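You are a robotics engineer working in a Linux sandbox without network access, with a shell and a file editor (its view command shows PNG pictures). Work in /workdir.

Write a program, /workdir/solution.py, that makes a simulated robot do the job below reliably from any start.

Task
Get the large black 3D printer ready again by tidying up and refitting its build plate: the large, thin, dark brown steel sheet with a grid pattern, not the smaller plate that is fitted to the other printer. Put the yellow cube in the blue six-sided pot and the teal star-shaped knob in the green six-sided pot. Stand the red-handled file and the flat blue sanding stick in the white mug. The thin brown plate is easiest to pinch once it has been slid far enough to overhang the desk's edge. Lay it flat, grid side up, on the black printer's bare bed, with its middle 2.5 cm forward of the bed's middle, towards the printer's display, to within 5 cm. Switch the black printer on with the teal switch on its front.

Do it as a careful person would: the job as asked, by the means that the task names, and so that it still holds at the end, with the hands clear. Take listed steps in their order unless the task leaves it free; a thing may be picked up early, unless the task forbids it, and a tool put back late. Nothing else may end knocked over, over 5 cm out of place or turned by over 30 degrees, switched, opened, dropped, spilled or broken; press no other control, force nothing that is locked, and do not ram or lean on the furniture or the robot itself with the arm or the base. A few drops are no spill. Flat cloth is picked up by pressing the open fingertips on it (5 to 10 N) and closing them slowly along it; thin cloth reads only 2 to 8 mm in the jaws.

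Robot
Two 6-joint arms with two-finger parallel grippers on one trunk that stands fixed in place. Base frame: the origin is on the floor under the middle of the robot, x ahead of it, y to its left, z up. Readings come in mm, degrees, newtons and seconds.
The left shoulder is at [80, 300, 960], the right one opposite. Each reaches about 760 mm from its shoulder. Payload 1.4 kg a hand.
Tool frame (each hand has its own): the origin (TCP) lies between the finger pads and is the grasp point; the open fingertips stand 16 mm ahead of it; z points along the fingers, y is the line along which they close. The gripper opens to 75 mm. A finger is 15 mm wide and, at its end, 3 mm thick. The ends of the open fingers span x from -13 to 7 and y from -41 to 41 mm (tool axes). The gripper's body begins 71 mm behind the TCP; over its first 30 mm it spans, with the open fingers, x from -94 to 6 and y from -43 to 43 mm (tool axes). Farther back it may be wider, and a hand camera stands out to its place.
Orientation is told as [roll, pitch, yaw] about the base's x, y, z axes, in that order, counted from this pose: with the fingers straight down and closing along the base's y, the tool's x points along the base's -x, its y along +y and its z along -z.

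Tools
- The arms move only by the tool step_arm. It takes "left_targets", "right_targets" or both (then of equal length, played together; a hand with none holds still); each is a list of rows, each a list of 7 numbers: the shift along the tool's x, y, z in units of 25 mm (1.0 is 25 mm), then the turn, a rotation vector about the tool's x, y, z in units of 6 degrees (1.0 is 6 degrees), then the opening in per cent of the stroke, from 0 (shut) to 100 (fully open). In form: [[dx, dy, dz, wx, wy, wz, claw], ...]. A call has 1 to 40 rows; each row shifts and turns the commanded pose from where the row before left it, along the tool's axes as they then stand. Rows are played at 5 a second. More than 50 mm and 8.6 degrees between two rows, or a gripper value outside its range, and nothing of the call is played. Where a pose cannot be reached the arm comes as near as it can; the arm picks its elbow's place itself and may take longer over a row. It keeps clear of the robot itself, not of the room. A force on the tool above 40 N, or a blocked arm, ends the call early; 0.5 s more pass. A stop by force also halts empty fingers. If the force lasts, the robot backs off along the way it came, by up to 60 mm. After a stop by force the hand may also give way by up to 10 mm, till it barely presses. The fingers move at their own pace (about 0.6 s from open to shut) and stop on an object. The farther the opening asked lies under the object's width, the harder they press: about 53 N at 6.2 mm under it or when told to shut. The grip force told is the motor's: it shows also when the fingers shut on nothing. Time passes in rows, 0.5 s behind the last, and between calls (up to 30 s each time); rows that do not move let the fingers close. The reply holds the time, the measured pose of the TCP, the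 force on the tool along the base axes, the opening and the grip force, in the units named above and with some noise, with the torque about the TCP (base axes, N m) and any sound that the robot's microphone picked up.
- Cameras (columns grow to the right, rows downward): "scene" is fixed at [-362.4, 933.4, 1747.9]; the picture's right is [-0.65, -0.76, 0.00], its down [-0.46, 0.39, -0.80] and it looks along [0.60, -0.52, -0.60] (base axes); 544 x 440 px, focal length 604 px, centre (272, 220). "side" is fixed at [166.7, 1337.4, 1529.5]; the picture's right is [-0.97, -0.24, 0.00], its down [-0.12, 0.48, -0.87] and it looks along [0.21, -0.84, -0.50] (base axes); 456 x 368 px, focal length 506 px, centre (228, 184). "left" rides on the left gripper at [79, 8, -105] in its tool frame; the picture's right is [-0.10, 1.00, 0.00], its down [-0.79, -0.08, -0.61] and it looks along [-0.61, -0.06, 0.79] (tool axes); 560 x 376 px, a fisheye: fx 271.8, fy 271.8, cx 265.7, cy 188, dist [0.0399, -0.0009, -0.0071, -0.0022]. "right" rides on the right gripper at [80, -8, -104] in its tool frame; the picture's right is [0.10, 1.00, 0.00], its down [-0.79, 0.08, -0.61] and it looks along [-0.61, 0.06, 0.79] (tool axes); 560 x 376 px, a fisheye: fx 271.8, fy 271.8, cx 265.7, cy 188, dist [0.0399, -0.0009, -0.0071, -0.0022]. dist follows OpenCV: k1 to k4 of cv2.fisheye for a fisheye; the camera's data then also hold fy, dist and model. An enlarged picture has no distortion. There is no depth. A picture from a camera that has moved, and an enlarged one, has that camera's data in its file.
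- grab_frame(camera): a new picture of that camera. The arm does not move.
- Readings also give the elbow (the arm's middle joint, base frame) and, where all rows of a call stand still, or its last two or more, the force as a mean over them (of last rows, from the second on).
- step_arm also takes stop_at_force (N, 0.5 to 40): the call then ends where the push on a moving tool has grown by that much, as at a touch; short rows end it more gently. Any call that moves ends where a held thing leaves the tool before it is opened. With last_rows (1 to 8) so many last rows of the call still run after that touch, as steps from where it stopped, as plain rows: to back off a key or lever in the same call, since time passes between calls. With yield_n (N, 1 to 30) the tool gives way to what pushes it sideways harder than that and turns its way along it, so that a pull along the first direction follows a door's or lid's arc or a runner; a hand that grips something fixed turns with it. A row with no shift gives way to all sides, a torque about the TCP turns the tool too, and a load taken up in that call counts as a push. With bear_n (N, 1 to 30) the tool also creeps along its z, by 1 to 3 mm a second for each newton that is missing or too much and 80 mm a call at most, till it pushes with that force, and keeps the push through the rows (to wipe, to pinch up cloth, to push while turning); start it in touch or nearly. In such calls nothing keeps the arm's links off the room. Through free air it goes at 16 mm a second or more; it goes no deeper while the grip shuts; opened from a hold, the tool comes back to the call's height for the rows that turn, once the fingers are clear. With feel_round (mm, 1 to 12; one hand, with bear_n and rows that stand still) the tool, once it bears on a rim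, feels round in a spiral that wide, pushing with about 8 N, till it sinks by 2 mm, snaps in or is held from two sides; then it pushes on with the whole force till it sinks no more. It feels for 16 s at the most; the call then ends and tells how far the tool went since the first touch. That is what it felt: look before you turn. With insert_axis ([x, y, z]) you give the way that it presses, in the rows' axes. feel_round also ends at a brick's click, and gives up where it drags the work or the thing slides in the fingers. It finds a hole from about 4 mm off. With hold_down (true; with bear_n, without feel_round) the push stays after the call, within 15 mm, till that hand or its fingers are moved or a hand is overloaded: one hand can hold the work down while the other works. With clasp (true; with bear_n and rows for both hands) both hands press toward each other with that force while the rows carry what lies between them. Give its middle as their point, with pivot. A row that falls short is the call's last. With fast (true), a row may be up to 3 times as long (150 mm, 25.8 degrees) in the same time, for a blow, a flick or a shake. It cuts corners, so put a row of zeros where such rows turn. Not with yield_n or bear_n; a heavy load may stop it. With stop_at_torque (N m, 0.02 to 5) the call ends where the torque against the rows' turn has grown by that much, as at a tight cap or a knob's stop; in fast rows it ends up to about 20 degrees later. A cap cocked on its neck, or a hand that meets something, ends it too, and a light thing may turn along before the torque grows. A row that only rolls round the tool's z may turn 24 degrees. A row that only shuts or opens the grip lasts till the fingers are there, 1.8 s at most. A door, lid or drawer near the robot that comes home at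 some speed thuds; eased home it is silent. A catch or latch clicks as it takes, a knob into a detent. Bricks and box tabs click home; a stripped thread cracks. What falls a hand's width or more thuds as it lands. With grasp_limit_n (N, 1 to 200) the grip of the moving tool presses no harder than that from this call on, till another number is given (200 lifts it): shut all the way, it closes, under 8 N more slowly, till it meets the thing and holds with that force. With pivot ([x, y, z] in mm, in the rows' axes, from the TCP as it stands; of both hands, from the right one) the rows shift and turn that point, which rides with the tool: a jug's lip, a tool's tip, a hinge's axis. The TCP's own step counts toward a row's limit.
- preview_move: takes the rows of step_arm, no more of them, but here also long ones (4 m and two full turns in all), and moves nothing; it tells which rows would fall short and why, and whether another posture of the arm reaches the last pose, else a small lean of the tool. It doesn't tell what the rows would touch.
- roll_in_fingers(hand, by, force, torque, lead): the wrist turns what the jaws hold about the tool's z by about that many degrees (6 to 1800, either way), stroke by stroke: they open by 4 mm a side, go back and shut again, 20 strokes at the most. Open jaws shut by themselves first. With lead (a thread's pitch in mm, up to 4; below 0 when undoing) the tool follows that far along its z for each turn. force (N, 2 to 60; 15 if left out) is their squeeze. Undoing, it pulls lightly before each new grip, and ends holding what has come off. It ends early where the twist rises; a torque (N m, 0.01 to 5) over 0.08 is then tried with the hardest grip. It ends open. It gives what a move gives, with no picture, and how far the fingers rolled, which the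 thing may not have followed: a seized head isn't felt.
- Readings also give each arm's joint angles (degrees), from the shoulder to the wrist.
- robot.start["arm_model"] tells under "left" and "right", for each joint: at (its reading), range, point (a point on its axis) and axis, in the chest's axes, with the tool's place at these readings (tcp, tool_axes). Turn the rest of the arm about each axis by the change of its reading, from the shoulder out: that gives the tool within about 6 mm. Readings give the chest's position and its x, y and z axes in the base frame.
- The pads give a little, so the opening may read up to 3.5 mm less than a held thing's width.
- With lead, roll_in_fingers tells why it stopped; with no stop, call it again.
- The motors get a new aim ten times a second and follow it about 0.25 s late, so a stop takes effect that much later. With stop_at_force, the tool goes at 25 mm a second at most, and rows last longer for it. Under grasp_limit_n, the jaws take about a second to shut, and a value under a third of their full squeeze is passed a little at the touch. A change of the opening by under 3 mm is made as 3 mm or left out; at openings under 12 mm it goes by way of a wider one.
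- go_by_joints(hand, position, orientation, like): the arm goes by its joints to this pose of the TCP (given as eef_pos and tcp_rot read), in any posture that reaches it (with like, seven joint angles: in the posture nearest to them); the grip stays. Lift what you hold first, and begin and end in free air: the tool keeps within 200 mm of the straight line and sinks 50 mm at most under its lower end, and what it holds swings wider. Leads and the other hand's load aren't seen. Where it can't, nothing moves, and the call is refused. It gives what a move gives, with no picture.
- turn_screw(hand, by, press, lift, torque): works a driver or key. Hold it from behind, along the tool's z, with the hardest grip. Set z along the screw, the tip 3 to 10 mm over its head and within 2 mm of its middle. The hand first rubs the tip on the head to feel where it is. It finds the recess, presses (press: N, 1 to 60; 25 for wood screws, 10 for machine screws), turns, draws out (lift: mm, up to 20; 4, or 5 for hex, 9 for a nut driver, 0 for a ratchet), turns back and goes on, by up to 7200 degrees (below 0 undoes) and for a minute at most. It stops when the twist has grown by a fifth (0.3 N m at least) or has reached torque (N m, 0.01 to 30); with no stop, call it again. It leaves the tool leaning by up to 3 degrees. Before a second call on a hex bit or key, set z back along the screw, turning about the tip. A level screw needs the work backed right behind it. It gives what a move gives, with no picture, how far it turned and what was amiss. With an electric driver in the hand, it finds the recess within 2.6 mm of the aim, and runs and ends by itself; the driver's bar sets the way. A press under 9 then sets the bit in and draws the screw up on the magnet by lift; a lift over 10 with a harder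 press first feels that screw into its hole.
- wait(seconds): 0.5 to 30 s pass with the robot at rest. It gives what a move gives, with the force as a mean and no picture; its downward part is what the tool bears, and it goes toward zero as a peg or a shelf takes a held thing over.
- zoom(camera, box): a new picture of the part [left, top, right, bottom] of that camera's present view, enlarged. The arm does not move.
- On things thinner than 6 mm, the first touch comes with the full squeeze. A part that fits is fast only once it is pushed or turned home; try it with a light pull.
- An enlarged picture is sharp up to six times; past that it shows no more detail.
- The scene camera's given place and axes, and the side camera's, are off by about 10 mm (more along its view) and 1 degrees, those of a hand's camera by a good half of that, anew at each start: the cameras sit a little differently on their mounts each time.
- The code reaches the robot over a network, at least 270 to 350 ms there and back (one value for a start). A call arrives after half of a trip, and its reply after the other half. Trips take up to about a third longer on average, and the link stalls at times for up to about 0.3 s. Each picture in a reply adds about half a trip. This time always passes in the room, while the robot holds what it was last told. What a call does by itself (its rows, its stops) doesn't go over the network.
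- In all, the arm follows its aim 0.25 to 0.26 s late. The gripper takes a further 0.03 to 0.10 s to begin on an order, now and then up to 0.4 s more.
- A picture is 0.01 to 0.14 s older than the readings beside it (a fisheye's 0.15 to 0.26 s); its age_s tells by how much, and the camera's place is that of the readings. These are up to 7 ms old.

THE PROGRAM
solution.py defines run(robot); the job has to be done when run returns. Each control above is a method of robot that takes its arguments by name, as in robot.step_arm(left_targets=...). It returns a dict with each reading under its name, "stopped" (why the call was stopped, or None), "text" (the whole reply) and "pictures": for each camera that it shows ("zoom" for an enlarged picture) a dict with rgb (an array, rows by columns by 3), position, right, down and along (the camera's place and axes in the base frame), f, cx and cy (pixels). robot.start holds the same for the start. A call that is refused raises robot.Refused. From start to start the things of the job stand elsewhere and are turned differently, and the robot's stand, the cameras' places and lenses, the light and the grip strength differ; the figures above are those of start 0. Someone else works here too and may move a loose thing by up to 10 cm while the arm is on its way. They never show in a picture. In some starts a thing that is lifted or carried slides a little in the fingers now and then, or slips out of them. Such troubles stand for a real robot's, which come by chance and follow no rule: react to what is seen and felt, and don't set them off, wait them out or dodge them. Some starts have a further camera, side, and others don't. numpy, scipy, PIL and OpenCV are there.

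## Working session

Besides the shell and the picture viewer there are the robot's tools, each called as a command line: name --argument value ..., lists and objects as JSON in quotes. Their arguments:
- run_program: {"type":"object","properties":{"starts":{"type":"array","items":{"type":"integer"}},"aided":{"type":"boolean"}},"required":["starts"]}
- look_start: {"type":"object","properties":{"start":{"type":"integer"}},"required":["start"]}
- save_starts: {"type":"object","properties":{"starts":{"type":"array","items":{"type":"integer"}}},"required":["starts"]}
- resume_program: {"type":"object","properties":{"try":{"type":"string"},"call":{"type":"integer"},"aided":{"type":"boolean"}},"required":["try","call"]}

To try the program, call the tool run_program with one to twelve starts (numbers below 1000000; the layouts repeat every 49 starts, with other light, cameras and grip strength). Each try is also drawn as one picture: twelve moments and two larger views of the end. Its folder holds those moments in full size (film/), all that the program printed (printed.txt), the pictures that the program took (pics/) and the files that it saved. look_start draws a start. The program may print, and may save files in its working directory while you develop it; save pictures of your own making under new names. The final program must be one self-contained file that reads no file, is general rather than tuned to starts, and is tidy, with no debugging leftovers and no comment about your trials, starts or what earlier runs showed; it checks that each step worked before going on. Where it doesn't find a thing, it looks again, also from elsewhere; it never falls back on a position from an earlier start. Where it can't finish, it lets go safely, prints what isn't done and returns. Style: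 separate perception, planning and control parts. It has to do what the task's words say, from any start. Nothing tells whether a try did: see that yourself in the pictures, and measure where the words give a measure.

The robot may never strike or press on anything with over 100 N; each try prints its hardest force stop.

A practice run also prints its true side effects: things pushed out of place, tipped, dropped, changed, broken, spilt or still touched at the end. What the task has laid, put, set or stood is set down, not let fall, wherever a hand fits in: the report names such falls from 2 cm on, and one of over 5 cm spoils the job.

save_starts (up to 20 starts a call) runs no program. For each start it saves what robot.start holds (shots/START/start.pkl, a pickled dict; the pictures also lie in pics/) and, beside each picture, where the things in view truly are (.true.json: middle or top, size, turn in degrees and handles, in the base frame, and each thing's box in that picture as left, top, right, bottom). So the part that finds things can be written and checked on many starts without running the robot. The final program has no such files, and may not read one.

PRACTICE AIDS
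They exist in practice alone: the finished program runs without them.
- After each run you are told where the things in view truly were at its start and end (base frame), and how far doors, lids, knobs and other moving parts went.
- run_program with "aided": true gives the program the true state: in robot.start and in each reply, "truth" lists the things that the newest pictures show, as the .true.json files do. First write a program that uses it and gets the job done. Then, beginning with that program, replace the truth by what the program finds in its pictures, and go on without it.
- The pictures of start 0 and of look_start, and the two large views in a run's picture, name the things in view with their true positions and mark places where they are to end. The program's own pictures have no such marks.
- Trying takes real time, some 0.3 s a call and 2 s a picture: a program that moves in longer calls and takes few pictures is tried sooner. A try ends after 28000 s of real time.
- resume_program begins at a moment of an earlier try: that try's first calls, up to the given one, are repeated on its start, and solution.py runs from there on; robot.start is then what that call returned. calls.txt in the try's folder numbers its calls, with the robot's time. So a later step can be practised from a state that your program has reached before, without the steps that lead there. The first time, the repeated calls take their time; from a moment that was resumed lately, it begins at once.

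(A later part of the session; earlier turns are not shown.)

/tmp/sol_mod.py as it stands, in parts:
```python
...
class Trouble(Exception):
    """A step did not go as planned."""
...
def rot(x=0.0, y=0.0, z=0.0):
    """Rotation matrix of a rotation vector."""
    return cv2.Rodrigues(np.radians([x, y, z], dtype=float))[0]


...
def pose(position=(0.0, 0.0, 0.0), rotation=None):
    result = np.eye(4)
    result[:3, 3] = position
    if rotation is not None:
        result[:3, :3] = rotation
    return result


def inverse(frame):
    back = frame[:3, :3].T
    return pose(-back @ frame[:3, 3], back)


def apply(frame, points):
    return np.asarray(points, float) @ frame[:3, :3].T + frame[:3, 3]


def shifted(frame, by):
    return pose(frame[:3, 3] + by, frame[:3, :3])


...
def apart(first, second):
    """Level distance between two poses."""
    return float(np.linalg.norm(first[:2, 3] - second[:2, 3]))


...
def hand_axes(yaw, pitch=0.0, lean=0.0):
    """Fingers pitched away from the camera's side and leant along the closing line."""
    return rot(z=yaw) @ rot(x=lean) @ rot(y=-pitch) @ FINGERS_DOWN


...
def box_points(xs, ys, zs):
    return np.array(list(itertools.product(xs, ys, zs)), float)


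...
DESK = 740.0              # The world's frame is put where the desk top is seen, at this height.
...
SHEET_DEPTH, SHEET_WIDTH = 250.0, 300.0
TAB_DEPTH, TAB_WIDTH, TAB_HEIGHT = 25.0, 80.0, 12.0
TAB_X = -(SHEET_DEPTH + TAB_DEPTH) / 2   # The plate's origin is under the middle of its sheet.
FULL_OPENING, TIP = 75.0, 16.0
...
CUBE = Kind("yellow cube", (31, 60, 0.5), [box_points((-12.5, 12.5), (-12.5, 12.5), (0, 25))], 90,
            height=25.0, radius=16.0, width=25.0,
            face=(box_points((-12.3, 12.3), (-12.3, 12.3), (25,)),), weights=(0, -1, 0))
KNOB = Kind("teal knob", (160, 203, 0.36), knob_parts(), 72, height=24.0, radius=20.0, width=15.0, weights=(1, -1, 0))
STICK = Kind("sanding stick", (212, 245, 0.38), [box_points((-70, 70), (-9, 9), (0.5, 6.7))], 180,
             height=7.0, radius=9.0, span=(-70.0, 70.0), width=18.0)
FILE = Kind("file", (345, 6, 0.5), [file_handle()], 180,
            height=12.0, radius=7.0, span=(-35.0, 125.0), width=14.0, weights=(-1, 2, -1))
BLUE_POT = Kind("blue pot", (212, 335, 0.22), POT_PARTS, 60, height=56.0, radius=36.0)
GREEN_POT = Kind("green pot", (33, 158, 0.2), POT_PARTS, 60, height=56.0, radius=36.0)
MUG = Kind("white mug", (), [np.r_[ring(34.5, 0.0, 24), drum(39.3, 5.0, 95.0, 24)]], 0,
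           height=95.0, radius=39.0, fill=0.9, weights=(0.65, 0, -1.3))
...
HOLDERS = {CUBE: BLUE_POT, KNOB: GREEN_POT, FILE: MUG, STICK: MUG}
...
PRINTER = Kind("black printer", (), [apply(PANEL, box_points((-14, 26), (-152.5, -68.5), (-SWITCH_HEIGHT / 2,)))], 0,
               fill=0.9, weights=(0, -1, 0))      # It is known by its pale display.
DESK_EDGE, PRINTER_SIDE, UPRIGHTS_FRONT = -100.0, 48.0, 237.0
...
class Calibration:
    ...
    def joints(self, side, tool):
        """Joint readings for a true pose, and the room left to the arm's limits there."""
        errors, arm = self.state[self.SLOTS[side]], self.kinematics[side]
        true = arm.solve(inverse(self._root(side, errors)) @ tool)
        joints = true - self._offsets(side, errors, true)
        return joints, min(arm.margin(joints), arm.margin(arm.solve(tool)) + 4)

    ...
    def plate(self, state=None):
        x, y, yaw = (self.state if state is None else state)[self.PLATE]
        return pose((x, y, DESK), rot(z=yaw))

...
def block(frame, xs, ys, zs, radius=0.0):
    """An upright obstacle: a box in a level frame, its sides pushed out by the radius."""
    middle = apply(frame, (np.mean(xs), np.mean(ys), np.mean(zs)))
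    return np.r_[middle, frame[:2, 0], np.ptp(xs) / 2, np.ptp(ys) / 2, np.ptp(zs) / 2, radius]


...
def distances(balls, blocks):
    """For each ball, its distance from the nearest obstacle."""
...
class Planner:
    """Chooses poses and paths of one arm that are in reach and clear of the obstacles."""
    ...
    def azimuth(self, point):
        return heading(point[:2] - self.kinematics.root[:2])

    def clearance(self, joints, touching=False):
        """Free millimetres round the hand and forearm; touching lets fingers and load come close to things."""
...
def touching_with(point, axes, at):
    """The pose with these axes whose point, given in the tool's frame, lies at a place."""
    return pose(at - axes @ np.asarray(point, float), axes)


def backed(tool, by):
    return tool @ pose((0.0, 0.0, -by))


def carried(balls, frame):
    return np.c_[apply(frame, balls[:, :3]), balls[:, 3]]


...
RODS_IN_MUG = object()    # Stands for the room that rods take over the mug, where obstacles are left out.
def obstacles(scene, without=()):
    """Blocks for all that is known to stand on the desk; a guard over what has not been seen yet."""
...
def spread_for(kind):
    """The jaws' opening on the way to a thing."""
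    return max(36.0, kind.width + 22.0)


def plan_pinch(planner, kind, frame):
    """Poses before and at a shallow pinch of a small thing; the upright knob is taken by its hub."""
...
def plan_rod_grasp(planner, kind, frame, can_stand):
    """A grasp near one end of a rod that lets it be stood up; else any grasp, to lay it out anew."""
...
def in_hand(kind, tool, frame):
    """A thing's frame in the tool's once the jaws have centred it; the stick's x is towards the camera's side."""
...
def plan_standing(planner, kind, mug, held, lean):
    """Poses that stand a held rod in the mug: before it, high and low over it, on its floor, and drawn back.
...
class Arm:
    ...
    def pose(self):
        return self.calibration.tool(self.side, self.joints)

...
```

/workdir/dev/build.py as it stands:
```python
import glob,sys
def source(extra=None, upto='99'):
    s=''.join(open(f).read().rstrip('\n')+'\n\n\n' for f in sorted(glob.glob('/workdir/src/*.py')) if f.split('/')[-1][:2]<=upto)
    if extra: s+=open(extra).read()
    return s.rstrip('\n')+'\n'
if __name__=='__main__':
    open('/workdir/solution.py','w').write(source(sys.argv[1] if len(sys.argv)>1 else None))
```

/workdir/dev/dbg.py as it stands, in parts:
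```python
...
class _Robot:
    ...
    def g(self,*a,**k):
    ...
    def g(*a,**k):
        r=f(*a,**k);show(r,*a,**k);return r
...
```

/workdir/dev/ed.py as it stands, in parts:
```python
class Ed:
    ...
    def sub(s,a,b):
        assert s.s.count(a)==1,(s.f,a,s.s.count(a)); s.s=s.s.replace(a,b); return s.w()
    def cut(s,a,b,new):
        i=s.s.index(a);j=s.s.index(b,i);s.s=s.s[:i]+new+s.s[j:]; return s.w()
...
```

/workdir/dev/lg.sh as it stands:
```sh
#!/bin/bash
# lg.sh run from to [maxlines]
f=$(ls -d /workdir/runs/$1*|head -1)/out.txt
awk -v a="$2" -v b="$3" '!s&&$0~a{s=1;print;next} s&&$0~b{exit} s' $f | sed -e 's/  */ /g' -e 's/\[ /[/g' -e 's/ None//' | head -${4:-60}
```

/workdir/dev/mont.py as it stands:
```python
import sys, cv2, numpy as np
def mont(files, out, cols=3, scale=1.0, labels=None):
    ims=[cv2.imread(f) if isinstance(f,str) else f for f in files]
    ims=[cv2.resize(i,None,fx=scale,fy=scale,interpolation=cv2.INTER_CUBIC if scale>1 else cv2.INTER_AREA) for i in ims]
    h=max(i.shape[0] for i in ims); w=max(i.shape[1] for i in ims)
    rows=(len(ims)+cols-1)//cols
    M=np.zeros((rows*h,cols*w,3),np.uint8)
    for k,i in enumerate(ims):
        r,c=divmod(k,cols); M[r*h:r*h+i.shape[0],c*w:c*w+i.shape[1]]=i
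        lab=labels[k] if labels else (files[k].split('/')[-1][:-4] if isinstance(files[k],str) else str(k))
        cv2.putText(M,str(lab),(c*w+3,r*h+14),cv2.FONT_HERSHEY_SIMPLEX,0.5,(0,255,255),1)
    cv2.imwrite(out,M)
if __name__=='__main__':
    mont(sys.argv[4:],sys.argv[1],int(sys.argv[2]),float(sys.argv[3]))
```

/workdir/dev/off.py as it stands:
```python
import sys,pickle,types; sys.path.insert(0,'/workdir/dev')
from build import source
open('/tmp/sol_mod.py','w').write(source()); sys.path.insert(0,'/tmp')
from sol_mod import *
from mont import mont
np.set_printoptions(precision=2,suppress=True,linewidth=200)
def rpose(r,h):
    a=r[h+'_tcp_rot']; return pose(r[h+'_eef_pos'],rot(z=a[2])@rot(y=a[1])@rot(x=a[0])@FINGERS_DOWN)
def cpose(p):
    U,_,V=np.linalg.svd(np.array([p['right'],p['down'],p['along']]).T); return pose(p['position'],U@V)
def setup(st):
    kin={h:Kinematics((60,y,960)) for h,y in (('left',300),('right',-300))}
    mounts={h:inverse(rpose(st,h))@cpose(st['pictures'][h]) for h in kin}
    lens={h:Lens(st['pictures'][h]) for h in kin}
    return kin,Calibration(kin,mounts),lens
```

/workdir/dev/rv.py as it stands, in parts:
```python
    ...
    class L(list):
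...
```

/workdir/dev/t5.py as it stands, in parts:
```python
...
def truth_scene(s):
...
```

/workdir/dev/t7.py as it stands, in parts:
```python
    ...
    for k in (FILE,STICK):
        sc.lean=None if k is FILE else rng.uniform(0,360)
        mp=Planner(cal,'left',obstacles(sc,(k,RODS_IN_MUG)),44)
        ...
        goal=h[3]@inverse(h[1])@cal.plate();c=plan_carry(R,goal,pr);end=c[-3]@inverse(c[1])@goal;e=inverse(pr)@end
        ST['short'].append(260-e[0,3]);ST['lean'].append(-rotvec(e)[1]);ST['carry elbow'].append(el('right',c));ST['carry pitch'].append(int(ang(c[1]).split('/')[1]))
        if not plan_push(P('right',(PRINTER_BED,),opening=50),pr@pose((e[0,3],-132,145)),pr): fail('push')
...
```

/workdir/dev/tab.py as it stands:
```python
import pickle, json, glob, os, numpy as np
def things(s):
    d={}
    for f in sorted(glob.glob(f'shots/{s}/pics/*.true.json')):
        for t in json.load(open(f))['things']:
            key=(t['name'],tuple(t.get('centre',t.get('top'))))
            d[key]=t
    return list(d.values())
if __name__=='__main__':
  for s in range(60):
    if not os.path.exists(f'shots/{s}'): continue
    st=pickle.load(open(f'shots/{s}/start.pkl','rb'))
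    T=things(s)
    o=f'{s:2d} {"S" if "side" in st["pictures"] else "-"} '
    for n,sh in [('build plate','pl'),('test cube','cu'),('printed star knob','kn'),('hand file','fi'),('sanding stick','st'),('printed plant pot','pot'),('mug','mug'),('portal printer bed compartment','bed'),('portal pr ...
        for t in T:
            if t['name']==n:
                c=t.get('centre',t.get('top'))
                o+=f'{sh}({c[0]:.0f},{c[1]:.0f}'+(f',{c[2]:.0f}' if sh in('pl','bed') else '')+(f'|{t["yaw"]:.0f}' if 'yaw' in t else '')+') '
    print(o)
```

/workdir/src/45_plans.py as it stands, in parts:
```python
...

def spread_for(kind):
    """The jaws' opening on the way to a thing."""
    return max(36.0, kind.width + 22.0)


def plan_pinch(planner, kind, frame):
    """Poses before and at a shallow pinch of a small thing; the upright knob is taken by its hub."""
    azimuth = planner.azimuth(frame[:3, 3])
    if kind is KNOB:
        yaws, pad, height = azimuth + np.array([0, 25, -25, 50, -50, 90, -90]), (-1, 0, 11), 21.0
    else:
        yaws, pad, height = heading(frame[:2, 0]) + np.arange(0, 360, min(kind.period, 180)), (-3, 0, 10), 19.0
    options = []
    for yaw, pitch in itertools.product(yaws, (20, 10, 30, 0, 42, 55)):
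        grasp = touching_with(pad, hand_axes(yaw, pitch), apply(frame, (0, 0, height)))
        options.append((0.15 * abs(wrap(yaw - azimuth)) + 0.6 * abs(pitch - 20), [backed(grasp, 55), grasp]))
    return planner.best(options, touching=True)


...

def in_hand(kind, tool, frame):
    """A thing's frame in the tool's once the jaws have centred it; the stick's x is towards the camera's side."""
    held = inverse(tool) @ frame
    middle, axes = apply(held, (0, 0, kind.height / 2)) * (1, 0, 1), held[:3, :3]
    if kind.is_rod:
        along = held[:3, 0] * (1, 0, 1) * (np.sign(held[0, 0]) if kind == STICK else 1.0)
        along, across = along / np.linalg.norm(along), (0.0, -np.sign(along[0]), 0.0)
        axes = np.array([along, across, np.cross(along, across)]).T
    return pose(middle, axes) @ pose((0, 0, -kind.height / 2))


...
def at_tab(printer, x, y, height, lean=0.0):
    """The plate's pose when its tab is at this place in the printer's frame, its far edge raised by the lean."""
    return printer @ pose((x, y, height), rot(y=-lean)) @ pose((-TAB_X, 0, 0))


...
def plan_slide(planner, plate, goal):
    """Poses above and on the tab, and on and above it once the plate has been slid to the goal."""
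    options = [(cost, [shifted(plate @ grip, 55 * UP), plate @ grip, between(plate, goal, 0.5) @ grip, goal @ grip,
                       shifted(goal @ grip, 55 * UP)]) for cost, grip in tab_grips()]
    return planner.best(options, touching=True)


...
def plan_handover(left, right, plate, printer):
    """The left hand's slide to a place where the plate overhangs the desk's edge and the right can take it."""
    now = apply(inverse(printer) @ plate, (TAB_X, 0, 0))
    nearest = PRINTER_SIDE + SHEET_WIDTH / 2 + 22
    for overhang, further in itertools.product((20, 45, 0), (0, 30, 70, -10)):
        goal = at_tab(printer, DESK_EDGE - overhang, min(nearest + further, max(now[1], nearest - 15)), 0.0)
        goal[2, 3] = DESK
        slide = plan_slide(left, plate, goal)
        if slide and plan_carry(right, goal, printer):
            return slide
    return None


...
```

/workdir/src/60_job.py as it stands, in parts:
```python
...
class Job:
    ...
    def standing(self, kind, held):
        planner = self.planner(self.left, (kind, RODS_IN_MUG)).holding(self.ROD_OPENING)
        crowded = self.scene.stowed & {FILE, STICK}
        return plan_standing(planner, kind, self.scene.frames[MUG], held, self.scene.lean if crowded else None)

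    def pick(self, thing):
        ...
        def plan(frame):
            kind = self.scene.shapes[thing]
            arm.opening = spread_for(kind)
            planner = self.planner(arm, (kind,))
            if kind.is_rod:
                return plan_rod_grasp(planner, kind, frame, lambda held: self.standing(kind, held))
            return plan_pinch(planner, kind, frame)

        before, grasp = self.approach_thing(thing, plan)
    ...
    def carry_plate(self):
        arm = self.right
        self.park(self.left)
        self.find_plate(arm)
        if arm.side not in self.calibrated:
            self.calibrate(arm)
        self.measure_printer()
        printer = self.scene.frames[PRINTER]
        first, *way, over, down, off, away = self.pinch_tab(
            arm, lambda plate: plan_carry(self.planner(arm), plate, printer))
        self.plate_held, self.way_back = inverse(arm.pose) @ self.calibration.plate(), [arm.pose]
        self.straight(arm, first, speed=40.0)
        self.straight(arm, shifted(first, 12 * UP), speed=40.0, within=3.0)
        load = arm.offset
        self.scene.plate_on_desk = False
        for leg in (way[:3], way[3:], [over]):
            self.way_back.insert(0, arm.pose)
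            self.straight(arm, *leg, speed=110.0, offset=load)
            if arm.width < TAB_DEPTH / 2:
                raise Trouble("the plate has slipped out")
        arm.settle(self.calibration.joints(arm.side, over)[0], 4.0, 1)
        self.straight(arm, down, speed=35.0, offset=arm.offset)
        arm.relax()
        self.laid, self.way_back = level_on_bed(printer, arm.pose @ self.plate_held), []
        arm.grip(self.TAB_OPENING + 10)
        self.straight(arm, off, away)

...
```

View /workdir/v/a.png

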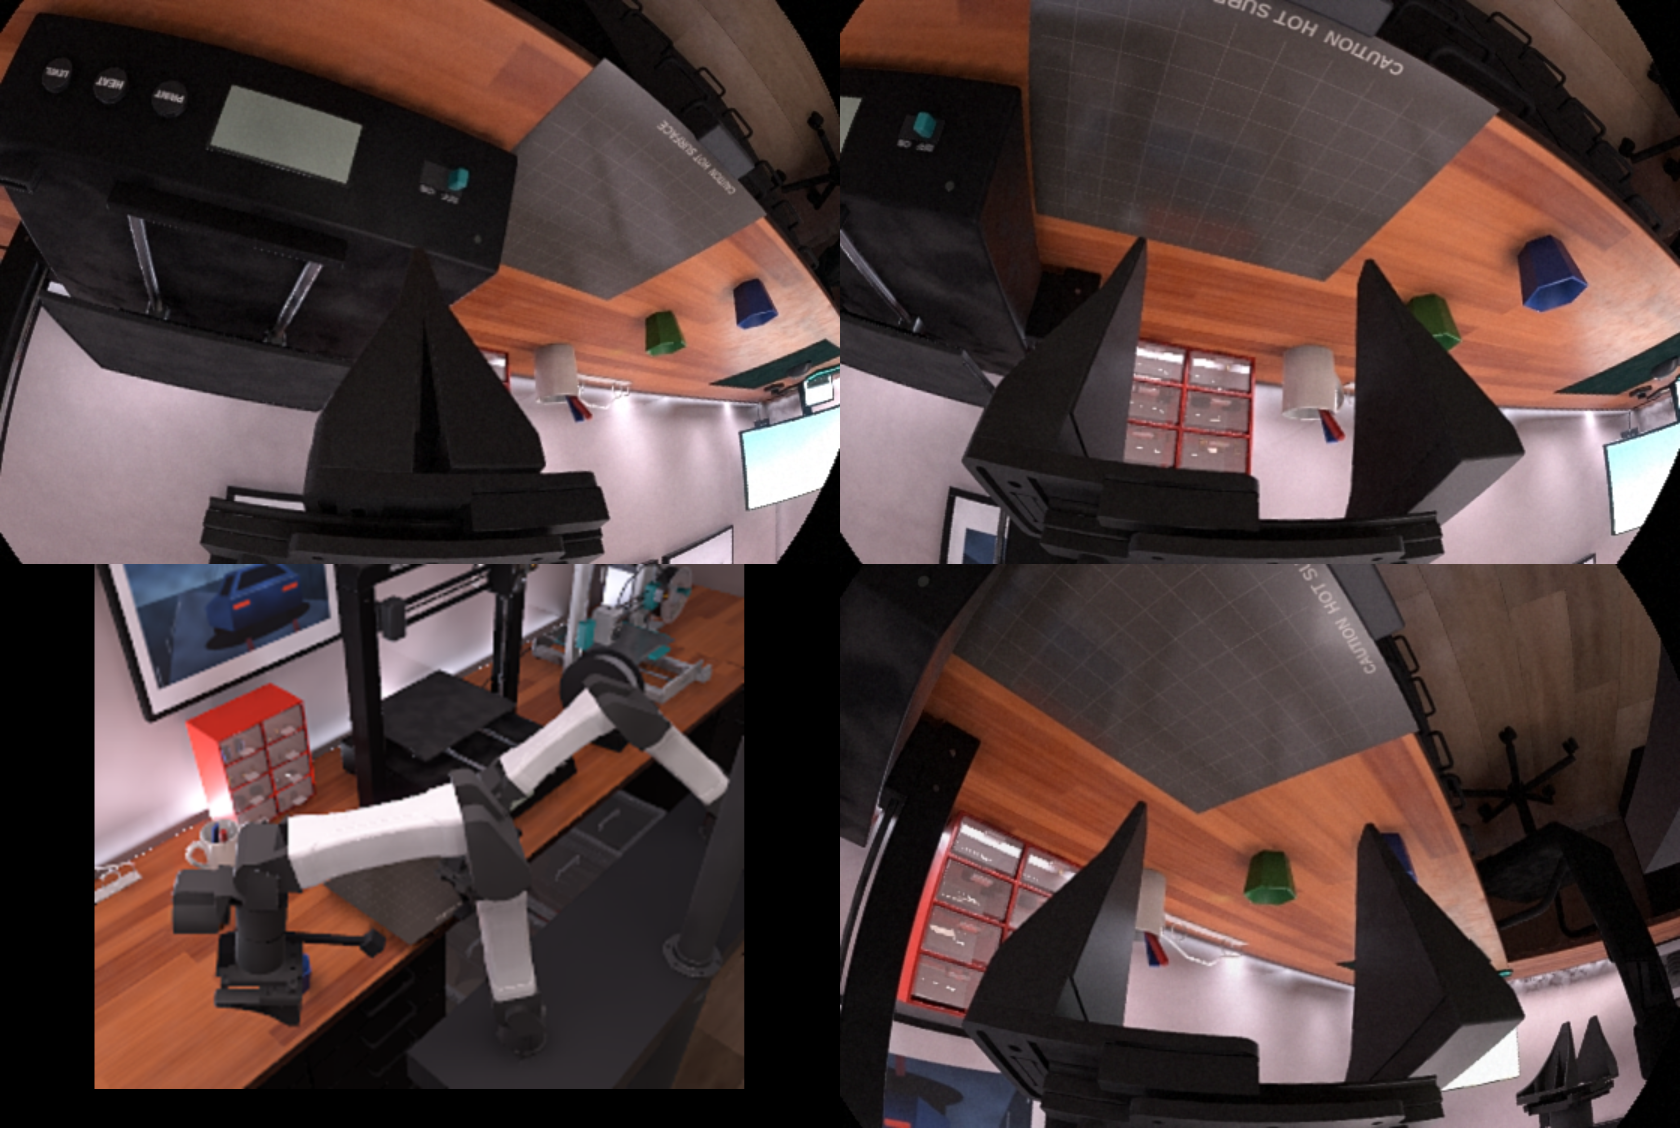

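```bash
cd /workdir/dev; cat t5.py | head -40; cat > /tmp/a.py <<'E'
import sys;sys.path.insert(0,'/workdir/dev')
from t5 import *
for s in range(49):
    cal,sc=truth_scene(s);pr=sc.frames[PRINTER];pl=inverse(pr)@cal.plate()
    o=[(k.name[:4],*(inverse(pr)@sc.frames[k])[:2,3].round().astype(int).tolist()) for k in (BLUE_POT,GREEN_POT,MUG)]
    if pl[1,3]<260: print(s,pr[:2,3].round(),'plate',pl[:2,3].round(),'gap to printer',round(pl[1,3]-150-48),o,'left room',min(y-36-pl[1,3]-150 for _,x,y in o if x<190))
E
python3 /tmp/a.py
```

```text
from off import *
from tab import things
import time,os
os.chdir('/workdir')
def truth_scene(s):
    st=pickle.load(open(f'shots/{s}/start.pkl','rb'));kin,cal,lens=setup(st);cal.state[:]=0;sc=Scene(cal);sc.surveying=False
    pots=[]
    for t in things(s):
        n=t['name'];c=np.array(t.get('centre',(0,0,0)),float);F=pose((c[0],c[1],740),rot(z=t.get('yaw',0)))
        k={'test cube':CUBE,'printed star knob':KNOB,'sanding stick':STICK,'hand file':FILE,'mug':MUG,'portal printer power switch':PRINTER}.get(n)
        if n=='printed plant pot': pots.append(F)
        if n=='build plate': cal.put_plate(pose((c[0]+12.5,c[1],740)))
        if k is FILE: F=F@pose((-45,0,0))
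        if k is MUG: F=F@pose((-19,0,0))
        if k in HOLDERS: F=shifted(F,UP)
        if k: sc.frames[k]=F
    pots.sort(key=lambda F:F[0,3]);sc.frames[BLUE_POT],sc.frames[GREEN_POT]=pots
    return cal,sc
def ang(T):
    z=T[:3,2];y=T[:3,1];yaw=heading(y)-90;l=rot(z=-yaw)@z
    return '%d/%d'%(wrap(yaw),math.degrees(math.atan2(l[0],-l[2])))
if __name__=='__main__':
  for s in range(49):
    cal,sc=truth_scene(s);o=f'{s} ';t=time.time()
    P=lambda side,wo=(),**k:Planner(cal,side,obstacles(sc,wo),**k)
    def m(side,poses): return 'm%d'%min(cal.joints(side,p)[1] for p in poses)
    for k in (CUBE,KNOB):
        g=plan_pinch(P('left',(k,),opening=spread_for(k)),k,sc.frames[k])
        d=g and plan_drop(P('left',(k,HOLDERS[k]),opening=k.width+7),k,sc.frames[HOLDERS[k]],inverse(g[1])@sc.frames[k])
        o+=(ang(g[1])+'>'+(ang(d[1]) if d else 'NONE') if g else 'NONE')+' ';sc.stowed.add(k)
    for k in (FILE,STICK):
        sc.lean=None if k is FILE else lean
        mp=Planner(cal,'left',obstacles(sc,(k,RODS_IN_MUG)),44)
        stand=lambda held:plan_standing(mp,k,sc.frames[MUG],held,sc.lean)
        g=plan_rod_grasp(P('left',(k,),opening=spread_for(k)),k,sc.frames[k],stand)
        d=g and stand(in_hand(k,g[1],sc.frames[k]))
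        if k is FILE: lean=heading(-(d[3]@in_hand(k,g[1],sc.frames[k]))[:3,0])
        o+=(ang(g[1])+m('left',g)+'>'+ang(d[2])+m('left',d) if d else 'NONE')+' ';sc.stowed.add(k)
    L,R=P('left',opening=50),P('right',opening=50)
    h=plan_handover(L,R,cal.plate(),sc.frames[PRINTER]);pr=sc.frames[PRINTER]
1 [ 455. -158.] plate [ 46. 203.] gap to printer 5 [('blue', -27, 412), ('gree', 19, 508), ('whit', 161, 501)] left room 23.0
4 [ 505. -108.] plate [ 46. 233.] gap to printer 35 [('blue', -27, 554), ('gree', 89, 540), ('whit', 206, 586)] left room 121.0
9 [ 405. -158.] plate [ 46. 246.] gap to printer 48 [('blue', 7, 590), ('gree', 131, 523), ('whit', 282, 533)] left room 91.0
13 [ 455. -158.] plate [ 46. 253.] gap to printer 55 [('blue', -45, 498), ('gree', 141, 500), ('whit', 301, 431)] left room 59.0
30 [ 455. -108.] plate [ 46. 199.] gap to printer 1 [('blue', -2, 531), ('gree', 144, 488), ('whit', 342, 430)] left room 103.0
34 [ 505. -208.] plate [ 46. 215.] gap to printer 17 [('blue', -45, 457), ('gree', 58, 532), ('whit', 239, 546)] left room 56.0
40 [ 455. -158.] plate [ 46. 242.] gap to printer 44 [('blue', -57, 519), ('gree', 92, 460), ('whit', 312, 518)] left room 32.0
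48 [ 455. -208.] plate [ 46. 231.] gap to printer 33 [('blue', -15, 469), ('gree', 89, 507), ('whit', 283, 396)] left room 52.0
```

```bash
cd /workdir; dev/lg.sh 024_start231 "pick file" "pick sanding" 60
```

```text
 95.5 #50 pick file
 99.4 #51 TRUTH hand file [391.0, 106.0, 747.0] -94.0 0 [741.0, 753.0]
 99.4 #51 tr l [428 218 816] F [3 1 -1] w 35.9 q [2 34 106 42 -19 -89]
 99.4 #52 look 15 plate True [501.2 130.9 0. ]
 99.4 #52 find file 0.99 [395.5 151.1 741. ] -94
 101.6 #53 tr l [397 171 817] F [4 0 -2] w 35.9 q [-6 29 113 38 -19 -92]
 101.6 #54 look 16 plate True [501.5 130.9 0. ]
 101.6 #54 find file 1.00 [396. 151. 741.] -94
 106.5 #57 TRUTH hand file [394.0, 97.0, 747.0] -93.0 0 [741.0, 753.0]
 106.5 #57 TRUTH sanding stick [492.0, 154.0, 745.0] -89.0 0 [741.0, 748.0]
 106.5 #57 TRUTH build plate [490.0, 124.0, 746.0] -89.0 0 [740.0, 752.0]
 107.6 #58 settle 3 [-0.8 4.6 11.4] [1.1 -3.1 9.8]
 107.6 #58 st l [397 149 769] F [-1 7 21] w 36.3 err [1. -3.2 9.7] 2.2
 108.8 #59 TRUTH hand file [390.0, 89.0, 747.0] -93.0 0 [741.0, 753.0]
 108.8 #59 TRUTH sanding stick [495.0, 151.0, 745.0] -89.0 0 [741.0, 748.0]
 108.8 #59 TRUTH build plate [493.0, 120.0, 746.0] -89.0 0 [740.0, 752.0]
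 108.8 #59 grip (0,) l [392 142 768] F [-4 5 18] w 12.6
 111.0 #60 st l [397 171 816] F [0 -1 -4] w 12.6 | d [-0.7 -18.7 -3.3] foot 779.0 el 3/3 tilt 3/4 err [-0.2 0.2 -0.1] 0.4
 111.0 #60 stand_in_mug file
 111.0 #60 locate white mug
 115.3 #61 tr l [581 512 911] F [-8 -4 -1] w 12.6 | d [-5.9 -8.1 -15.8] foot 784.0 el 56/57 tilt 56/57 q [22 46 60 39 2 -5]
 115.3 #62 look 17 plate False [501.5 130.9 0. ]
 115.3 #62 find white mug 0.59 [737.2 443.5 740. ] 10
 118.8 #63 tr l [643 465 967] F [0 0 1] w 12.6 | d [1.9 -3.4 -16.5] foot 836.0 el 76/78 tilt 89/90 q [20 34 89 -12 -13 -10]
 124.2 #67 settle 3 [-0.6 0.4 -3.2] [0.4 1. -2.3]
 124.2 #67 st l [709 480 963] F [2 1 -2] w 12.6 | d [2.3 -5.4 -17.6] foot 831.0 el 77/78 tilt 90/91 err [0.3 1. -2.4] 0.3
 126.1 #68 st l [709 475 932] F [0 0 2] w 12.6 | d [1.2 -3.9 -16.6] foot 802.0 el 77/76 tilt 89/90 err [-0.8 0.9 -4.8] 0.5
 127.7 #69 st l [710 467 907] F [0 1 2] w 12.6 | d [1.2 -3.9 -16.3] foot 776.0 el 77/78 tilt 89/90 err [-0.8 0.1 -3.9] 1.0
 129.3 #70 st l [711 461 880] F [1 1 1] w 12.6 | d [1.7 -4.6 -16.7] foot 750.0 el 77/76 tilt 89/90 err [-1.5 0.2 -4.5] 0.9
 130.9 #71 st l [719 458 875] F [0 0 4] w 12.6 | d [2.8 -3.8 -15.5] foot 746.0 el 76/78 tilt 92/93 err [5.3 3.3 16.2] 2.3
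 131.9 #73 look 18 plate False [501.5 130.9 0. ]
 131.9 #73 hidden True
 133.7 #74 TRUTH hand file [746.0, 456.0, 817.0] -79.0 60 [745.0, 889.0]
 133.7 #74 grip (44.0,) l [719 458 875] F [-3 0 1] w 43.7
 135.9 #75 st l [658 448 907] F [5 1 -2] w 43.7 err [0.2 -0.1 -3.2] 0.4
 135.9 #75 locate white mug
 138.8 #76 tr l [605 404 929] F [-13 -3 -2] w 0.0 q [11 44 59 42 0 -2]
 138.8 #77 look 19 plate False [501.5 130.9 0. ]
 138.8 #77 find white mug 0.72 [738.7 439.5 740. ] -1
 138.8 #77 lean 78 1.00
 138.8 #77 inside True
```

```bash
cd /workdir/dev; for f in t8 t9 t10 t11 t12; do echo "== $f: $(head -1 $f.py)"; done; cat t8.py | head -50; cd ..; python3 - <<'E'
import glob,re,numpy as np
# mover events
for d in sorted(glob.glob('/workdir/runs/0[12]*')):
    try: L=open(d+'/out.txt').read().splitlines()
    except: continue
    try: first=None
    except: pass
    P=open(d+'/out.txt').read()
    ctx=''
    for i,l in enumerate(L):
        m=re.search(r'#\d+ +(pick|put_in_pot|stand_in_mug|hand_over|carry_plate|seat_plate|switch_on|survey)(.*)',l)
        if m: ctx=m.group(1)+m.group(2)
        if 'TRUTH' in l and i+1<len(L) and re.search(r'#\d+ +tr ',L[i+1]) and not re.search('switch',l) and ctx.split()[0] in ('pick','survey','hand_over','survey_printer'): print(d[14:],ctx,'|',' '.join(l.split()[3:])[:80])
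E
```

```text
== t8: from rv import *
== t9: from rv import *
== t10: from rv import *
== t11: from rv import *
== t12: from rv import *
from rv import *
import glob
def parts(view, frame):
    grid = box_points(np.arange(42.0, 118.0, 3.0), np.arange(-10.0, 10.1, 1.0), (6.0,)).reshape(-1, 21, 3)
    pixels = view.project(apply(frame, grid))
    rows = (sample(view.free, pixels) > 0.99).all(axis=1)
    if rows.sum() < 4: return None
    colours = np.dstack([sample(view.rgb[..., channel], pixels[rows]) for channel in range(3)])
    st=np.median(np.diff(colours, axis=1), axis=0)
    return np.abs(st).sum(), np.abs(st).sum()-np.abs(st.sum(axis=0)).sum(), rows.sum(), colours.mean(), np.linalg.norm(view.pose[:3,3]-frame[:3,3])
A=[];B=[]
for d in sorted(glob.glob('/workdir/runs/01[1-47]*')):
    try: L=load(d.split('/')[-1])
    except Exception as e: continue
    for i in range(len(L)):
        t=L[i][8].get('hand file')
        if L[i][0]!='left' or not t or t['foot_top_z'][1]>756 or L[i][9]=='file': continue
        v=L.view(i)
        fr=pose((*t['centre'][:2],PLATE_TOP),rot(z=t['yaw']))@pose((-45,0,0))
        f,q=fit_thing(v,FILE,fr)
        if q<0.5: continue
        a,b=parts(v,f),parts(v,f@pose(rotation=rot(z=180)))
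        if a: A.append((*a,d[-12:],i))
        if b: B.append((*b,d[-12:],i))
for n,X in (('blade',A),('none',B)):
    x=np.array([r[:5] for r in X]);print(n,len(x))
    for k,name in ((0,'tv'),(1,'tv-net')): print(name,np.percentile(x[:,k],(0,1,5,25,50,75,95,99,100)).round(), (np.percentile(x[:,k]/x[:,3],(0,1,5,25,50,75,95,99,100))*100).round())
print(sorted(A,key=lambda r:r[1])[:6]);print(sorted(B,key=lambda r:-r[1])[:6])
013_start10 pick teal knob | printed star knob [594.0, 239.0, 753.0] -92.0 0 [741.0, 765.0] None
014_start6 pick yellow cube | test cube [648.0, 253.0, 754.0] -85.0 0 [741.0, 766.0] None
017_start113 pick file | hand file [379.0, 240.0, 747.0] -90.0 0 [741.0, 753.0] None
017_start124 pick teal knob | printed star knob [562.0, 75.0, 753.0] -90.0 0 [741.0, 765.0] None
017_start124 pick teal knob | printed star knob [584.0, 129.0, 753.0] -85.0 0 [741.0, 765.0] None
020_start200 pick teal knob | printed star knob [600.0, 189.0, 753.0] -88.0 0 [741.0, 765.0] None
020_start205 pick teal knob | printed star knob [498.0, 157.0, 753.0] -102.0 0 [741.0, 765.0] None
021_start210 pick yellow cube | test cube [566.0, 331.0, 754.0] -85.0 0 [741.0, 766.0] None
021_start213 pick file | hand file [371.0, 187.0, 747.0] -91.0 0 [741.0, 753.0] None
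023_start217 pick yellow cube | test cube [565.0, 251.0, 754.0] -90.0 0 [741.0, 766.0] None
024_start220 pick teal knob | printed star knob [514.0, 338.0, 753.0] -97.0 0 [741.0, 765.0] None
024_start231 pick file | hand file [391.0, 106.0, 747.0] -94.0 0 [741.0, 753.0] None
```

```bash
cd /workdir/dev; cat off.py | head -20; cat > t16.py <<'E'
# pick feasibility after the mover has shifted the thing
from t5 import *
import collections
rng=np.random.default_rng(1);res=collections.Counter();bad=[]
N=int(sys.argv[1])
for it in range(N):
    s=rng.integers(49);cal,sc=truth_scene(s);st=cal.state;st[:40]=np.r_[cal.ARM_MEAN,cal.ARM_MEAN]
    for o in (0,20): st[o+3:o+6]=np.clip(rng.normal(0,1,3)*(3,1.6,2.2),-6.5,6.5)
    order=list(HOLDERS);k=order[it%4]
    for e in order[:it%4]: sc.stowed.add(e)
    if k is STICK: sc.lean_votes[rng.integers(60)]=1
    tab=block(cal.plate(),(TAB_X-12.5,TAB_X+12.5),(-40,40),(0,12))
    others=[b for b in obstacles(sc,(k,))]+[tab]
    f0=sc.frames[k];mid=pose((np.mean(k.span),0,0))
    while True:
        a=rng.uniform(0,6.283);f=shifted(f0@mid@pose(rotation=rot(z=rng.uniform(-14,14)))@inverse(mid),rng.uniform(40,100)*np.array([np.cos(a),np.sin(a),0]))
        b=np.array([[x,0,6,k.radius] for x in np.linspace(*k.span,20)])
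        c=apply(inverse(cal.plate())@f@mid,(0,0,0))
        if distances(carried(b,f),others).min()>4 and abs(c[0])<115 and abs(c[1])<140: break
    sc.frames[k]=f
    mp=Planner(cal,'left',obstacles(sc,(k,RODS_IN_MUG)),44)
    stand=lambda held:plan_standing(mp,k,sc.frames[MUG],held,sc.lean)
    out=[]
    for op,bl in ((spread_for(k),others[:-1]),(spread_for(k),others),(k.width+11,others)):
        P=Planner(cal,'left',bl,op);g=plan_rod_grasp(P,k,f,stand) if k.is_rod else plan_pinch(P,k,f)
        room=g and Planner(cal,'left',others,op).clearance(cal.joints('left',g[1])[0],True)-8
        ok=g and (not k.is_rod or bool(stand(in_hand(k,g[1],f))))
        out.append('none' if not g else ('hit' if room<-0.5 else 'tight' if room<2 else 'ok')+('' if ok else '+relay'))
    res[(k.name,*out)]+=1
for k in sorted(res): print(k,res[k])
E
time python3 t16.py 400
```

```text
import sys,pickle,types; sys.path.insert(0,'/workdir/dev')
from build import source
open('/tmp/sol_mod.py','w').write(source()); sys.path.insert(0,'/tmp')
from sol_mod import *
from mont import mont
np.set_printoptions(precision=2,suppress=True,linewidth=200)
def rpose(r,h):
    a=r[h+'_tcp_rot']; return pose(r[h+'_eef_pos'],rot(z=a[2])@rot(y=a[1])@rot(x=a[0])@FINGERS_DOWN)
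def cpose(p):
    U,_,V=np.linalg.svd(np.array([p['right'],p['down'],p['along']]).T); return pose(p['position'],U@V)
def setup(st):
    kin={h:Kinematics((60,y,960)) for h,y in (('left',300),('right',-300))}
    mounts={h:inverse(rpose(st,h))@cpose(st['pictures'][h]) for h in kin}
    lens={h:Lens(st['pictures'][h]) for h in kin}
    return kin,Calibration(kin,mounts),lens
('file', 'hit', 'hit', 'hit') 3
('file', 'hit', 'hit', 'ok') 7
('file', 'hit', 'hit', 'tight') 6
('file', 'ok', 'ok', 'hit') 1
('file', 'ok', 'ok', 'ok') 74
('file', 'tight', 'tight', 'hit') 6
('file', 'tight', 'tight', 'ok') 2
('file', 'tight', 'tight', 'tight') 1
('sanding stick', 'hit', 'ok', 'ok') 2
('sanding stick', 'ok', 'ok', 'ok') 97
('sanding stick', 'tight', 'ok', 'ok') 1
('teal knob', 'none', 'none', 'none') 1
('teal knob', 'ok', 'ok', 'ok') 99
('yellow cube', 'hit', 'hit', 'hit') 4
('yellow cube', 'ok', 'ok', 'ok') 95
('yellow cube', 'tight', 'tight', 'ok') 1
real	0m45.218s
user	0m42.789s
sys	0m2.460s
```

```bash
cd /workdir/dev; cat ed.py; cat > /tmp/e.py <<'E'
import sys;sys.path.insert(0,'/workdir/dev')
from ed import Ed
e=Ed('src/45_plans.py')
e.sub('''def spread_for(kind):
    """The jaws' opening on the way to a thing."""
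    return max(36.0, kind.width + 22.0)


''','')
e.sub('''def in_hand(kind, tool, frame):''','''def plan_pick(planner, kind, frame, can_stand):
    """The jaws' opening and the poses for taking a thing off the plate; the jaws open less where room is short."""
    tab = block(planner.calibration.plate() @ pose((TAB_X, 0, 0)), (-TAB_DEPTH / 2, TAB_DEPTH / 2),
                (-TAB_WIDTH / 2, TAB_WIDTH / 2), (0, TAB_HEIGHT))
    most, chosen = 0.0, (FULL_OPENING, None)
    for opening in (max(36.0, kind.width + 22.0), kind.width + 11.0):
        opened = Planner(planner.calibration, planner.side, [*planner.things, tab], opening)
        poses = plan_rod_grasp(opened, kind, frame, can_stand) if kind.is_rod else plan_pinch(opened, kind, frame)
        room = opened.clearance(planner.calibration.joints(planner.side, poses[1])[0], touching=True) if poses else 0.0
        if room > most:
            most, chosen = room + 1.0, (opening, poses)
        if room > 9:
            break
    return chosen


def in_hand(kind, tool, frame):''')
e.sub('''    nearest = PRINTER_SIDE + SHEET_WIDTH / 2 + 22
    for overhang, further in itertools.product((20, 45, 0), (0, 30, 70, -10)):
        goal = at_tab(printer, DESK_EDGE - overhang, min(nearest + further, max(now[1], nearest - 15)), 0.0)
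        goal[2, 3] = DESK
        slide = plan_slide(left, plate, goal)
''','''    beside = PRINTER_SIDE + SHEET_WIDTH / 2
    sheet = box_points(*(np.linspace(-size / 2, size / 2, 14) for size in (SHEET_DEPTH, SHEET_WIDTH)), (0,))
    for overhang, aside in itertools.product((20, 45, 0), (26, 52, 92, 14)):
        goal = at_tab(printer, DESK_EDGE - overhang, beside + min(aside, max(now[1] - beside, 26)), 0.0)
        goal[2, 3] = DESK
        free = distances(np.c_[apply(goal, sheet), np.zeros(len(sheet))], left.things).min() > 6
        slide = free and plan_slide(left, plate, goal)
''')
e=Ed('src/60_job.py')
e.sub('''            arm.opening = spread_for(kind)
            planner = self.planner(arm, (kind,))
            if kind.is_rod:
                return plan_rod_grasp(planner, kind, frame, lambda held: self.standing(kind, held))
            return plan_pinch(planner, kind, frame)
''','''            arm.opening, poses = plan_pick(self.planner(arm, (kind,)), kind, frame,
                                           lambda held: self.standing(kind, held))
            return poses
''')
e.sub('''        load = arm.offset
        self.scene''','''        load, width = arm.offset, arm.width
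        self.scene''')
e.sub('''                raise Trouble("the plate has slipped out")
''','''                raise Trouble("the plate has slipped out")
            if arm.width > width + 0.35:
                raise Trouble("the plate has turned in the fingers")
''')
E
python3 /tmp/e.py; cd ..; git -C /workdir status 2>/dev/null | head -1; grep -n "plan_pick" -A3 src/60_job.py | head
```

```text
class Ed:
    def __init__(s,f): s.f='/workdir/'+f;s.s=open(s.f).read()
    def sub(s,a,b):
        assert s.s.count(a)==1,(s.f,a,s.s.count(a)); s.s=s.s.replace(a,b); return s.w()
    def cut(s,a,b,new):
        i=s.s.index(a);j=s.s.index(b,i);s.s=s.s[:i]+new+s.s[j:]; return s.w()
    def w(s): open(s.f,'w').write(s.s); return s
248:            arm.opening, poses = plan_pick(self.planner(arm, (kind,)), kind, frame,
249-                                           lambda held: self.standing(kind, held))
250-            return poses
251-
```

```bash
cd /workdir/dev; cat > /tmp/e.py <<'E'
import sys;sys.path.insert(0,'/workdir/dev')
from ed import Ed
e=Ed('src/60_job.py')
e.sub('''            if arm.width > width + 0.35:
                raise Trouble("the plate has turned in the fingers")
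''','')
e.sub('''            self.way_back.insert(0, arm.pose)
''','''            if arm.width > width + 0.35:
                raise Trouble("the plate has turned in the fingers")
            self.way_back.insert(0, arm.pose)
''')
e=Ed('dev/t7.py')
e.sub("g=plan_pinch(P('left',(k,),opening=spread_for(k)),k,sc.frames[k])","op,g=plan_pick(P('left',(k,)),k,sc.frames[k],None);ST[k.name+' op'].append(op)")
e.sub("sc.lean=None if k is FILE else rng.uniform(0,360)","sc.lean_votes[rng.integers(60)]=k is STICK")
e.sub("g=plan_rod_grasp(P('left',(k,),opening=spread_for(k)),k,sc.frames[k],stand)","op,g=plan_pick(P('left',(k,)),k,sc.frames[k],stand);ST[k.name+' op'].append(op)")
e.sub("ST['short']","ST['gap'].append((inverse(pr)@goal)[1,3]-198);ST['short']")
e=Ed('dev/t16.py')
e.cut("    out=[]","    res[(k","""    op,g=plan_pick(Planner(cal,'left',others[:-1]),k,f,stand)
    room=g and Planner(cal,'left',others,op).clearance(cal.joints('left',g[1])[0],True)-8
    ok=g and (not k.is_rod or bool(stand(in_hand(k,g[1],f))))
    out=[op,'none' if not g else ('hit' if room<-0.5 else 'tight' if room<2 else 'ok')+('' if ok else '+relay')]
    if not g or room<-0.5: print(s,k.name,out,f[:2,3],{q.name:v[:2,3].round() for q,v in sc.frames.items() if q not in sc.stowed and apart(v,f)<130 and q is not k},apply(inverse(cal.plate()),f[:3,3]))
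""")
E
python3 /tmp/e.py; python3 t7.py 3 & python3 t16.py 400; wait
```

```text
23 yellow cube [36.0, 'hit'] [585.86 276.67] {'teal knob': array([555., 246.]), 'sanding stick': array([490., 266.])} [85.36 40.67  1.  ]
12 file [36.0, 'hit'] [501.38 137.42] {'sanding stick': array([521.,  60.])} [-30.12 107.42   1.  ]
12 yellow cube [47.0, 'hit'] [623.23  59.32] {'teal knob': array([586.,  40.]), 'sanding stick': array([521.,  60.])} [91.73 29.32  1.  ]
44 teal knob [75.0, 'none'] [692.01  67.69] {} [108.51 -62.31   1.  ]
0 file [25.0, 'hit'] [342.42 185.28] {'sanding stick': array([440., 203.])} [-108.08   12.28    1.  ]
10 file [25.0, 'hit'] [441.16 323.93] {'sanding stick': array([540., 318.])} [-109.34   35.93    1.  ]
35 yellow cube [47.0, 'hit'] [579.51 174.77] {'teal knob': array([555., 141.]), 'sanding stick': array([490., 161.])} [79.01 43.77  1.  ]
46 yellow cube [47.0, 'hit'] [533.98 165.12] {'teal knob': array([505., 137.]), 'sanding stick': array([440., 157.])} [83.48 38.12  1.  ]
('file', 25.0, 'hit') 2
('file', 25.0, 'ok') 8
('file', 25.0, 'tight') 6
('file', 36.0, 'hit') 1
('file', 36.0, 'ok') 75
('file', 36.0, 'tight') 8
('sanding stick', 40.0, 'ok') 100
('teal knob', 37.0, 'ok') 99
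('teal knob', 75.0, 'none') 1
('yellow cube', 36.0, 'hit') 1
('yellow cube', 47.0, 'hit') 3
('yellow cube', 47.0, 'ok') 95
('yellow cube', 47.0, 'tight') 1Traceback (most recent call last):
  File "/workdir/dev/t7.py", line 2, in <module>
    from t5 import *
  File "/workdir/dev/t5.py", line 1, in <module>
    from off import *
  File "/workdir/dev/off.py", line 6, in <module>
    np.set_printoptions(precision=2,suppress=True,linewidth=200)
    ^^
NameError: name 'np' is not defined
```

```bash
cd /workdir/dev; python3 t7.py 3; cat > /tmp/a.py <<'E'
import sys;sys.path.insert(0,'/workdir/dev')
from t5 import *
cal,sc=truth_scene(44);cal.state[:40]=np.r_[cal.ARM_MEAN,cal.ARM_MEAN]
print({k.name:v[:2,3] for k,v in sc.frames.items()})
sc.stowed.add(CUBE)
f=pose((692,68,741));P=Planner(cal,'left',obstacles(sc,(KNOB,)),37);az=P.azimuth(f[:3,3])
for sw in (0,25,-25):
  for pitch in (20,30,42,55,65):
    g=touching_with((-1,0,11),hand_axes(az+sw,pitch),apply(f,(0,0,21)))
    print(sw,pitch,[(round(cal.joints('left',p)[1]),round(P.clearance(cal.joints('left',p)[0],True))) for p in (backed(g,55),g)],cal.joints('left',g)[0])
E
python3 /tmp/a.py
```

```text
yellow cube op [47. 47. 47. 47. 47. 47. 47.]
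yellow cube fall [14. 16. 16. 16. 16. 16. 29.]
yellow cube tcp [786. 788. 788. 788. 788. 788. 799.]
yellow cube elbow [ 39.  46.  68.  81.  94. 102. 111.]
yellow cube pitch [14. 14. 14. 14. 14. 15. 31.]
teal knob op [37. 37. 37. 37. 37. 37. 37.]
teal knob fall [12. 12. 12. 12. 12. 20. 27.]
teal knob tcp [787. 787. 787. 787. 787. 794. 799.]
teal knob elbow [ 36.  43.  58.  69.  84.  96. 105.]
teal knob pitch [22. 22. 23. 23. 23. 39. 46.]
file op [36. 36. 36. 36. 36. 36. 36.]
file elbow [ 41.  46.  58.  74.  86. 104. 112.]
sanding stick op [40. 40. 40. 40. 40. 40. 40.]
sanding stick elbow [35. 40. 50. 61. 71. 85. 88.]
gap [14. 26. 26. 26. 26. 26. 26.]
short [ 0.  0.  0.  3. 13. 51. 53.]
lean [ 2.  2.  2.  5.  8. 11. 11.]
carry elbow [37. 39. 42. 45. 52. 59. 85.]
carry pitch [-22. -22.   0.   0.  12.  24.  24.]
[]
{'yellow cube': array([638., 210.]), 'teal knob': array([638., 140.]), 'file': array([518., 200.]), 'white mug': array([830.74, 277.76]), 'sanding stick': array([573., 160.]), 'black printer': array([ 505., -158.]), 'blue pot': array([589., 387.]), 'green pot': array([710., 441.])}
0 20 [(-11, 53), (-11, 18)] [-20.14  85.25  13.37  61.29  -0.2   -0.05]
0 30 [(-11, 79), (-11, 43)] [-20.14  86.02  13.35  50.43  -0.19  -0.09]
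0 42 [(30, 59), (-11, 23)] [-20.14  88.2   13.34  36.15  -0.16  -0.13]
0 55 [(57, 17), (36, -7)] [-20.15  69.43  60.46  -5.22  -0.12  -0.17]
0 65 [(54, -16), (49, -26)] [-20.16  67.78  73.21 -26.31  -0.09  -0.19]
25 20 [(-11, 51), (-11, 18)] [-20.88  85.21  13.37  63.19   8.33 -24.42]
25 30 [(-11, 70), (-11, 42)] [-22.12  85.91  13.36  53.35  12.9  -23.88]
25 42 [(15, 60), (-11, 21)] [-23.66  87.91  13.34  40.15  18.43 -22.13]
25 55 [(47, 22), (26, -1)] [-25.3   73.83  50.17   4.74  24.13 -18.64]
25 65 [(57, -3), (41, -26)] [-26.47  71.16  64.51 -17.27  27.97 -14.68]
-25 20 [(-11, 51), (-11, 7)] [-19.4   85.21  13.37  63.18  -8.74  24.33]
-25 30 [(-11, 67), (-11, 41)] [-18.17  85.92  13.36  53.31 -13.28  23.72]
-25 42 [(15, 64), (-11, 23)] [-16.63  87.94  13.34  40.06 -18.77  21.88]
-25 55 [(47, 23), (26, -7)] [-15.    73.87  50.22   4.56 -24.4   18.3 ]
-25 65 [(57, -9), (41, -26)] [-13.85  71.23  64.52 -17.5  -28.16  14.27]
```

```bash
cd /workdir; sed -i 's/itertools.product(yaws, (20, 10, 30, 0, 42, 55))/itertools.product(yaws, (20, 10, 30, 0, 37, 43, 47, 51, 55))/' src/45_plans.py; cd dev; python3 t16.py 400 | tail -14; cd ..; python3 dev/build.py dev/dbg.py; awk 'length>120' src/*.py; python3 - <<'E'
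for s in range(235,330):
    if s%49 in (1,30,34,44): print(s,s%49,end='; ')
E
```

```text
35 yellow cube [47.0, 'hit'] [579.51 174.77] {'teal knob': array([555., 141.]), 'sanding stick': array([490., 161.])} [79.01 43.77  1.  ]
46 yellow cube [47.0, 'hit'] [533.98 165.12] {'teal knob': array([505., 137.]), 'sanding stick': array([440., 157.])} [83.48 38.12  1.  ]
('file', 25.0, 'hit') 2
('file', 25.0, 'ok') 8
('file', 25.0, 'tight') 6
('file', 36.0, 'hit') 1
('file', 36.0, 'ok') 75
('file', 36.0, 'tight') 8
('sanding stick', 40.0, 'ok') 100
('teal knob', 37.0, 'ok') 100
('yellow cube', 36.0, 'hit') 1
('yellow cube', 47.0, 'hit') 3
('yellow cube', 47.0, 'ok') 95
('yellow cube', 47.0, 'tight') 1
240 44; 246 1; 275 30; 279 34; 289 44; 295 1; 324 30; 328 34; 
```

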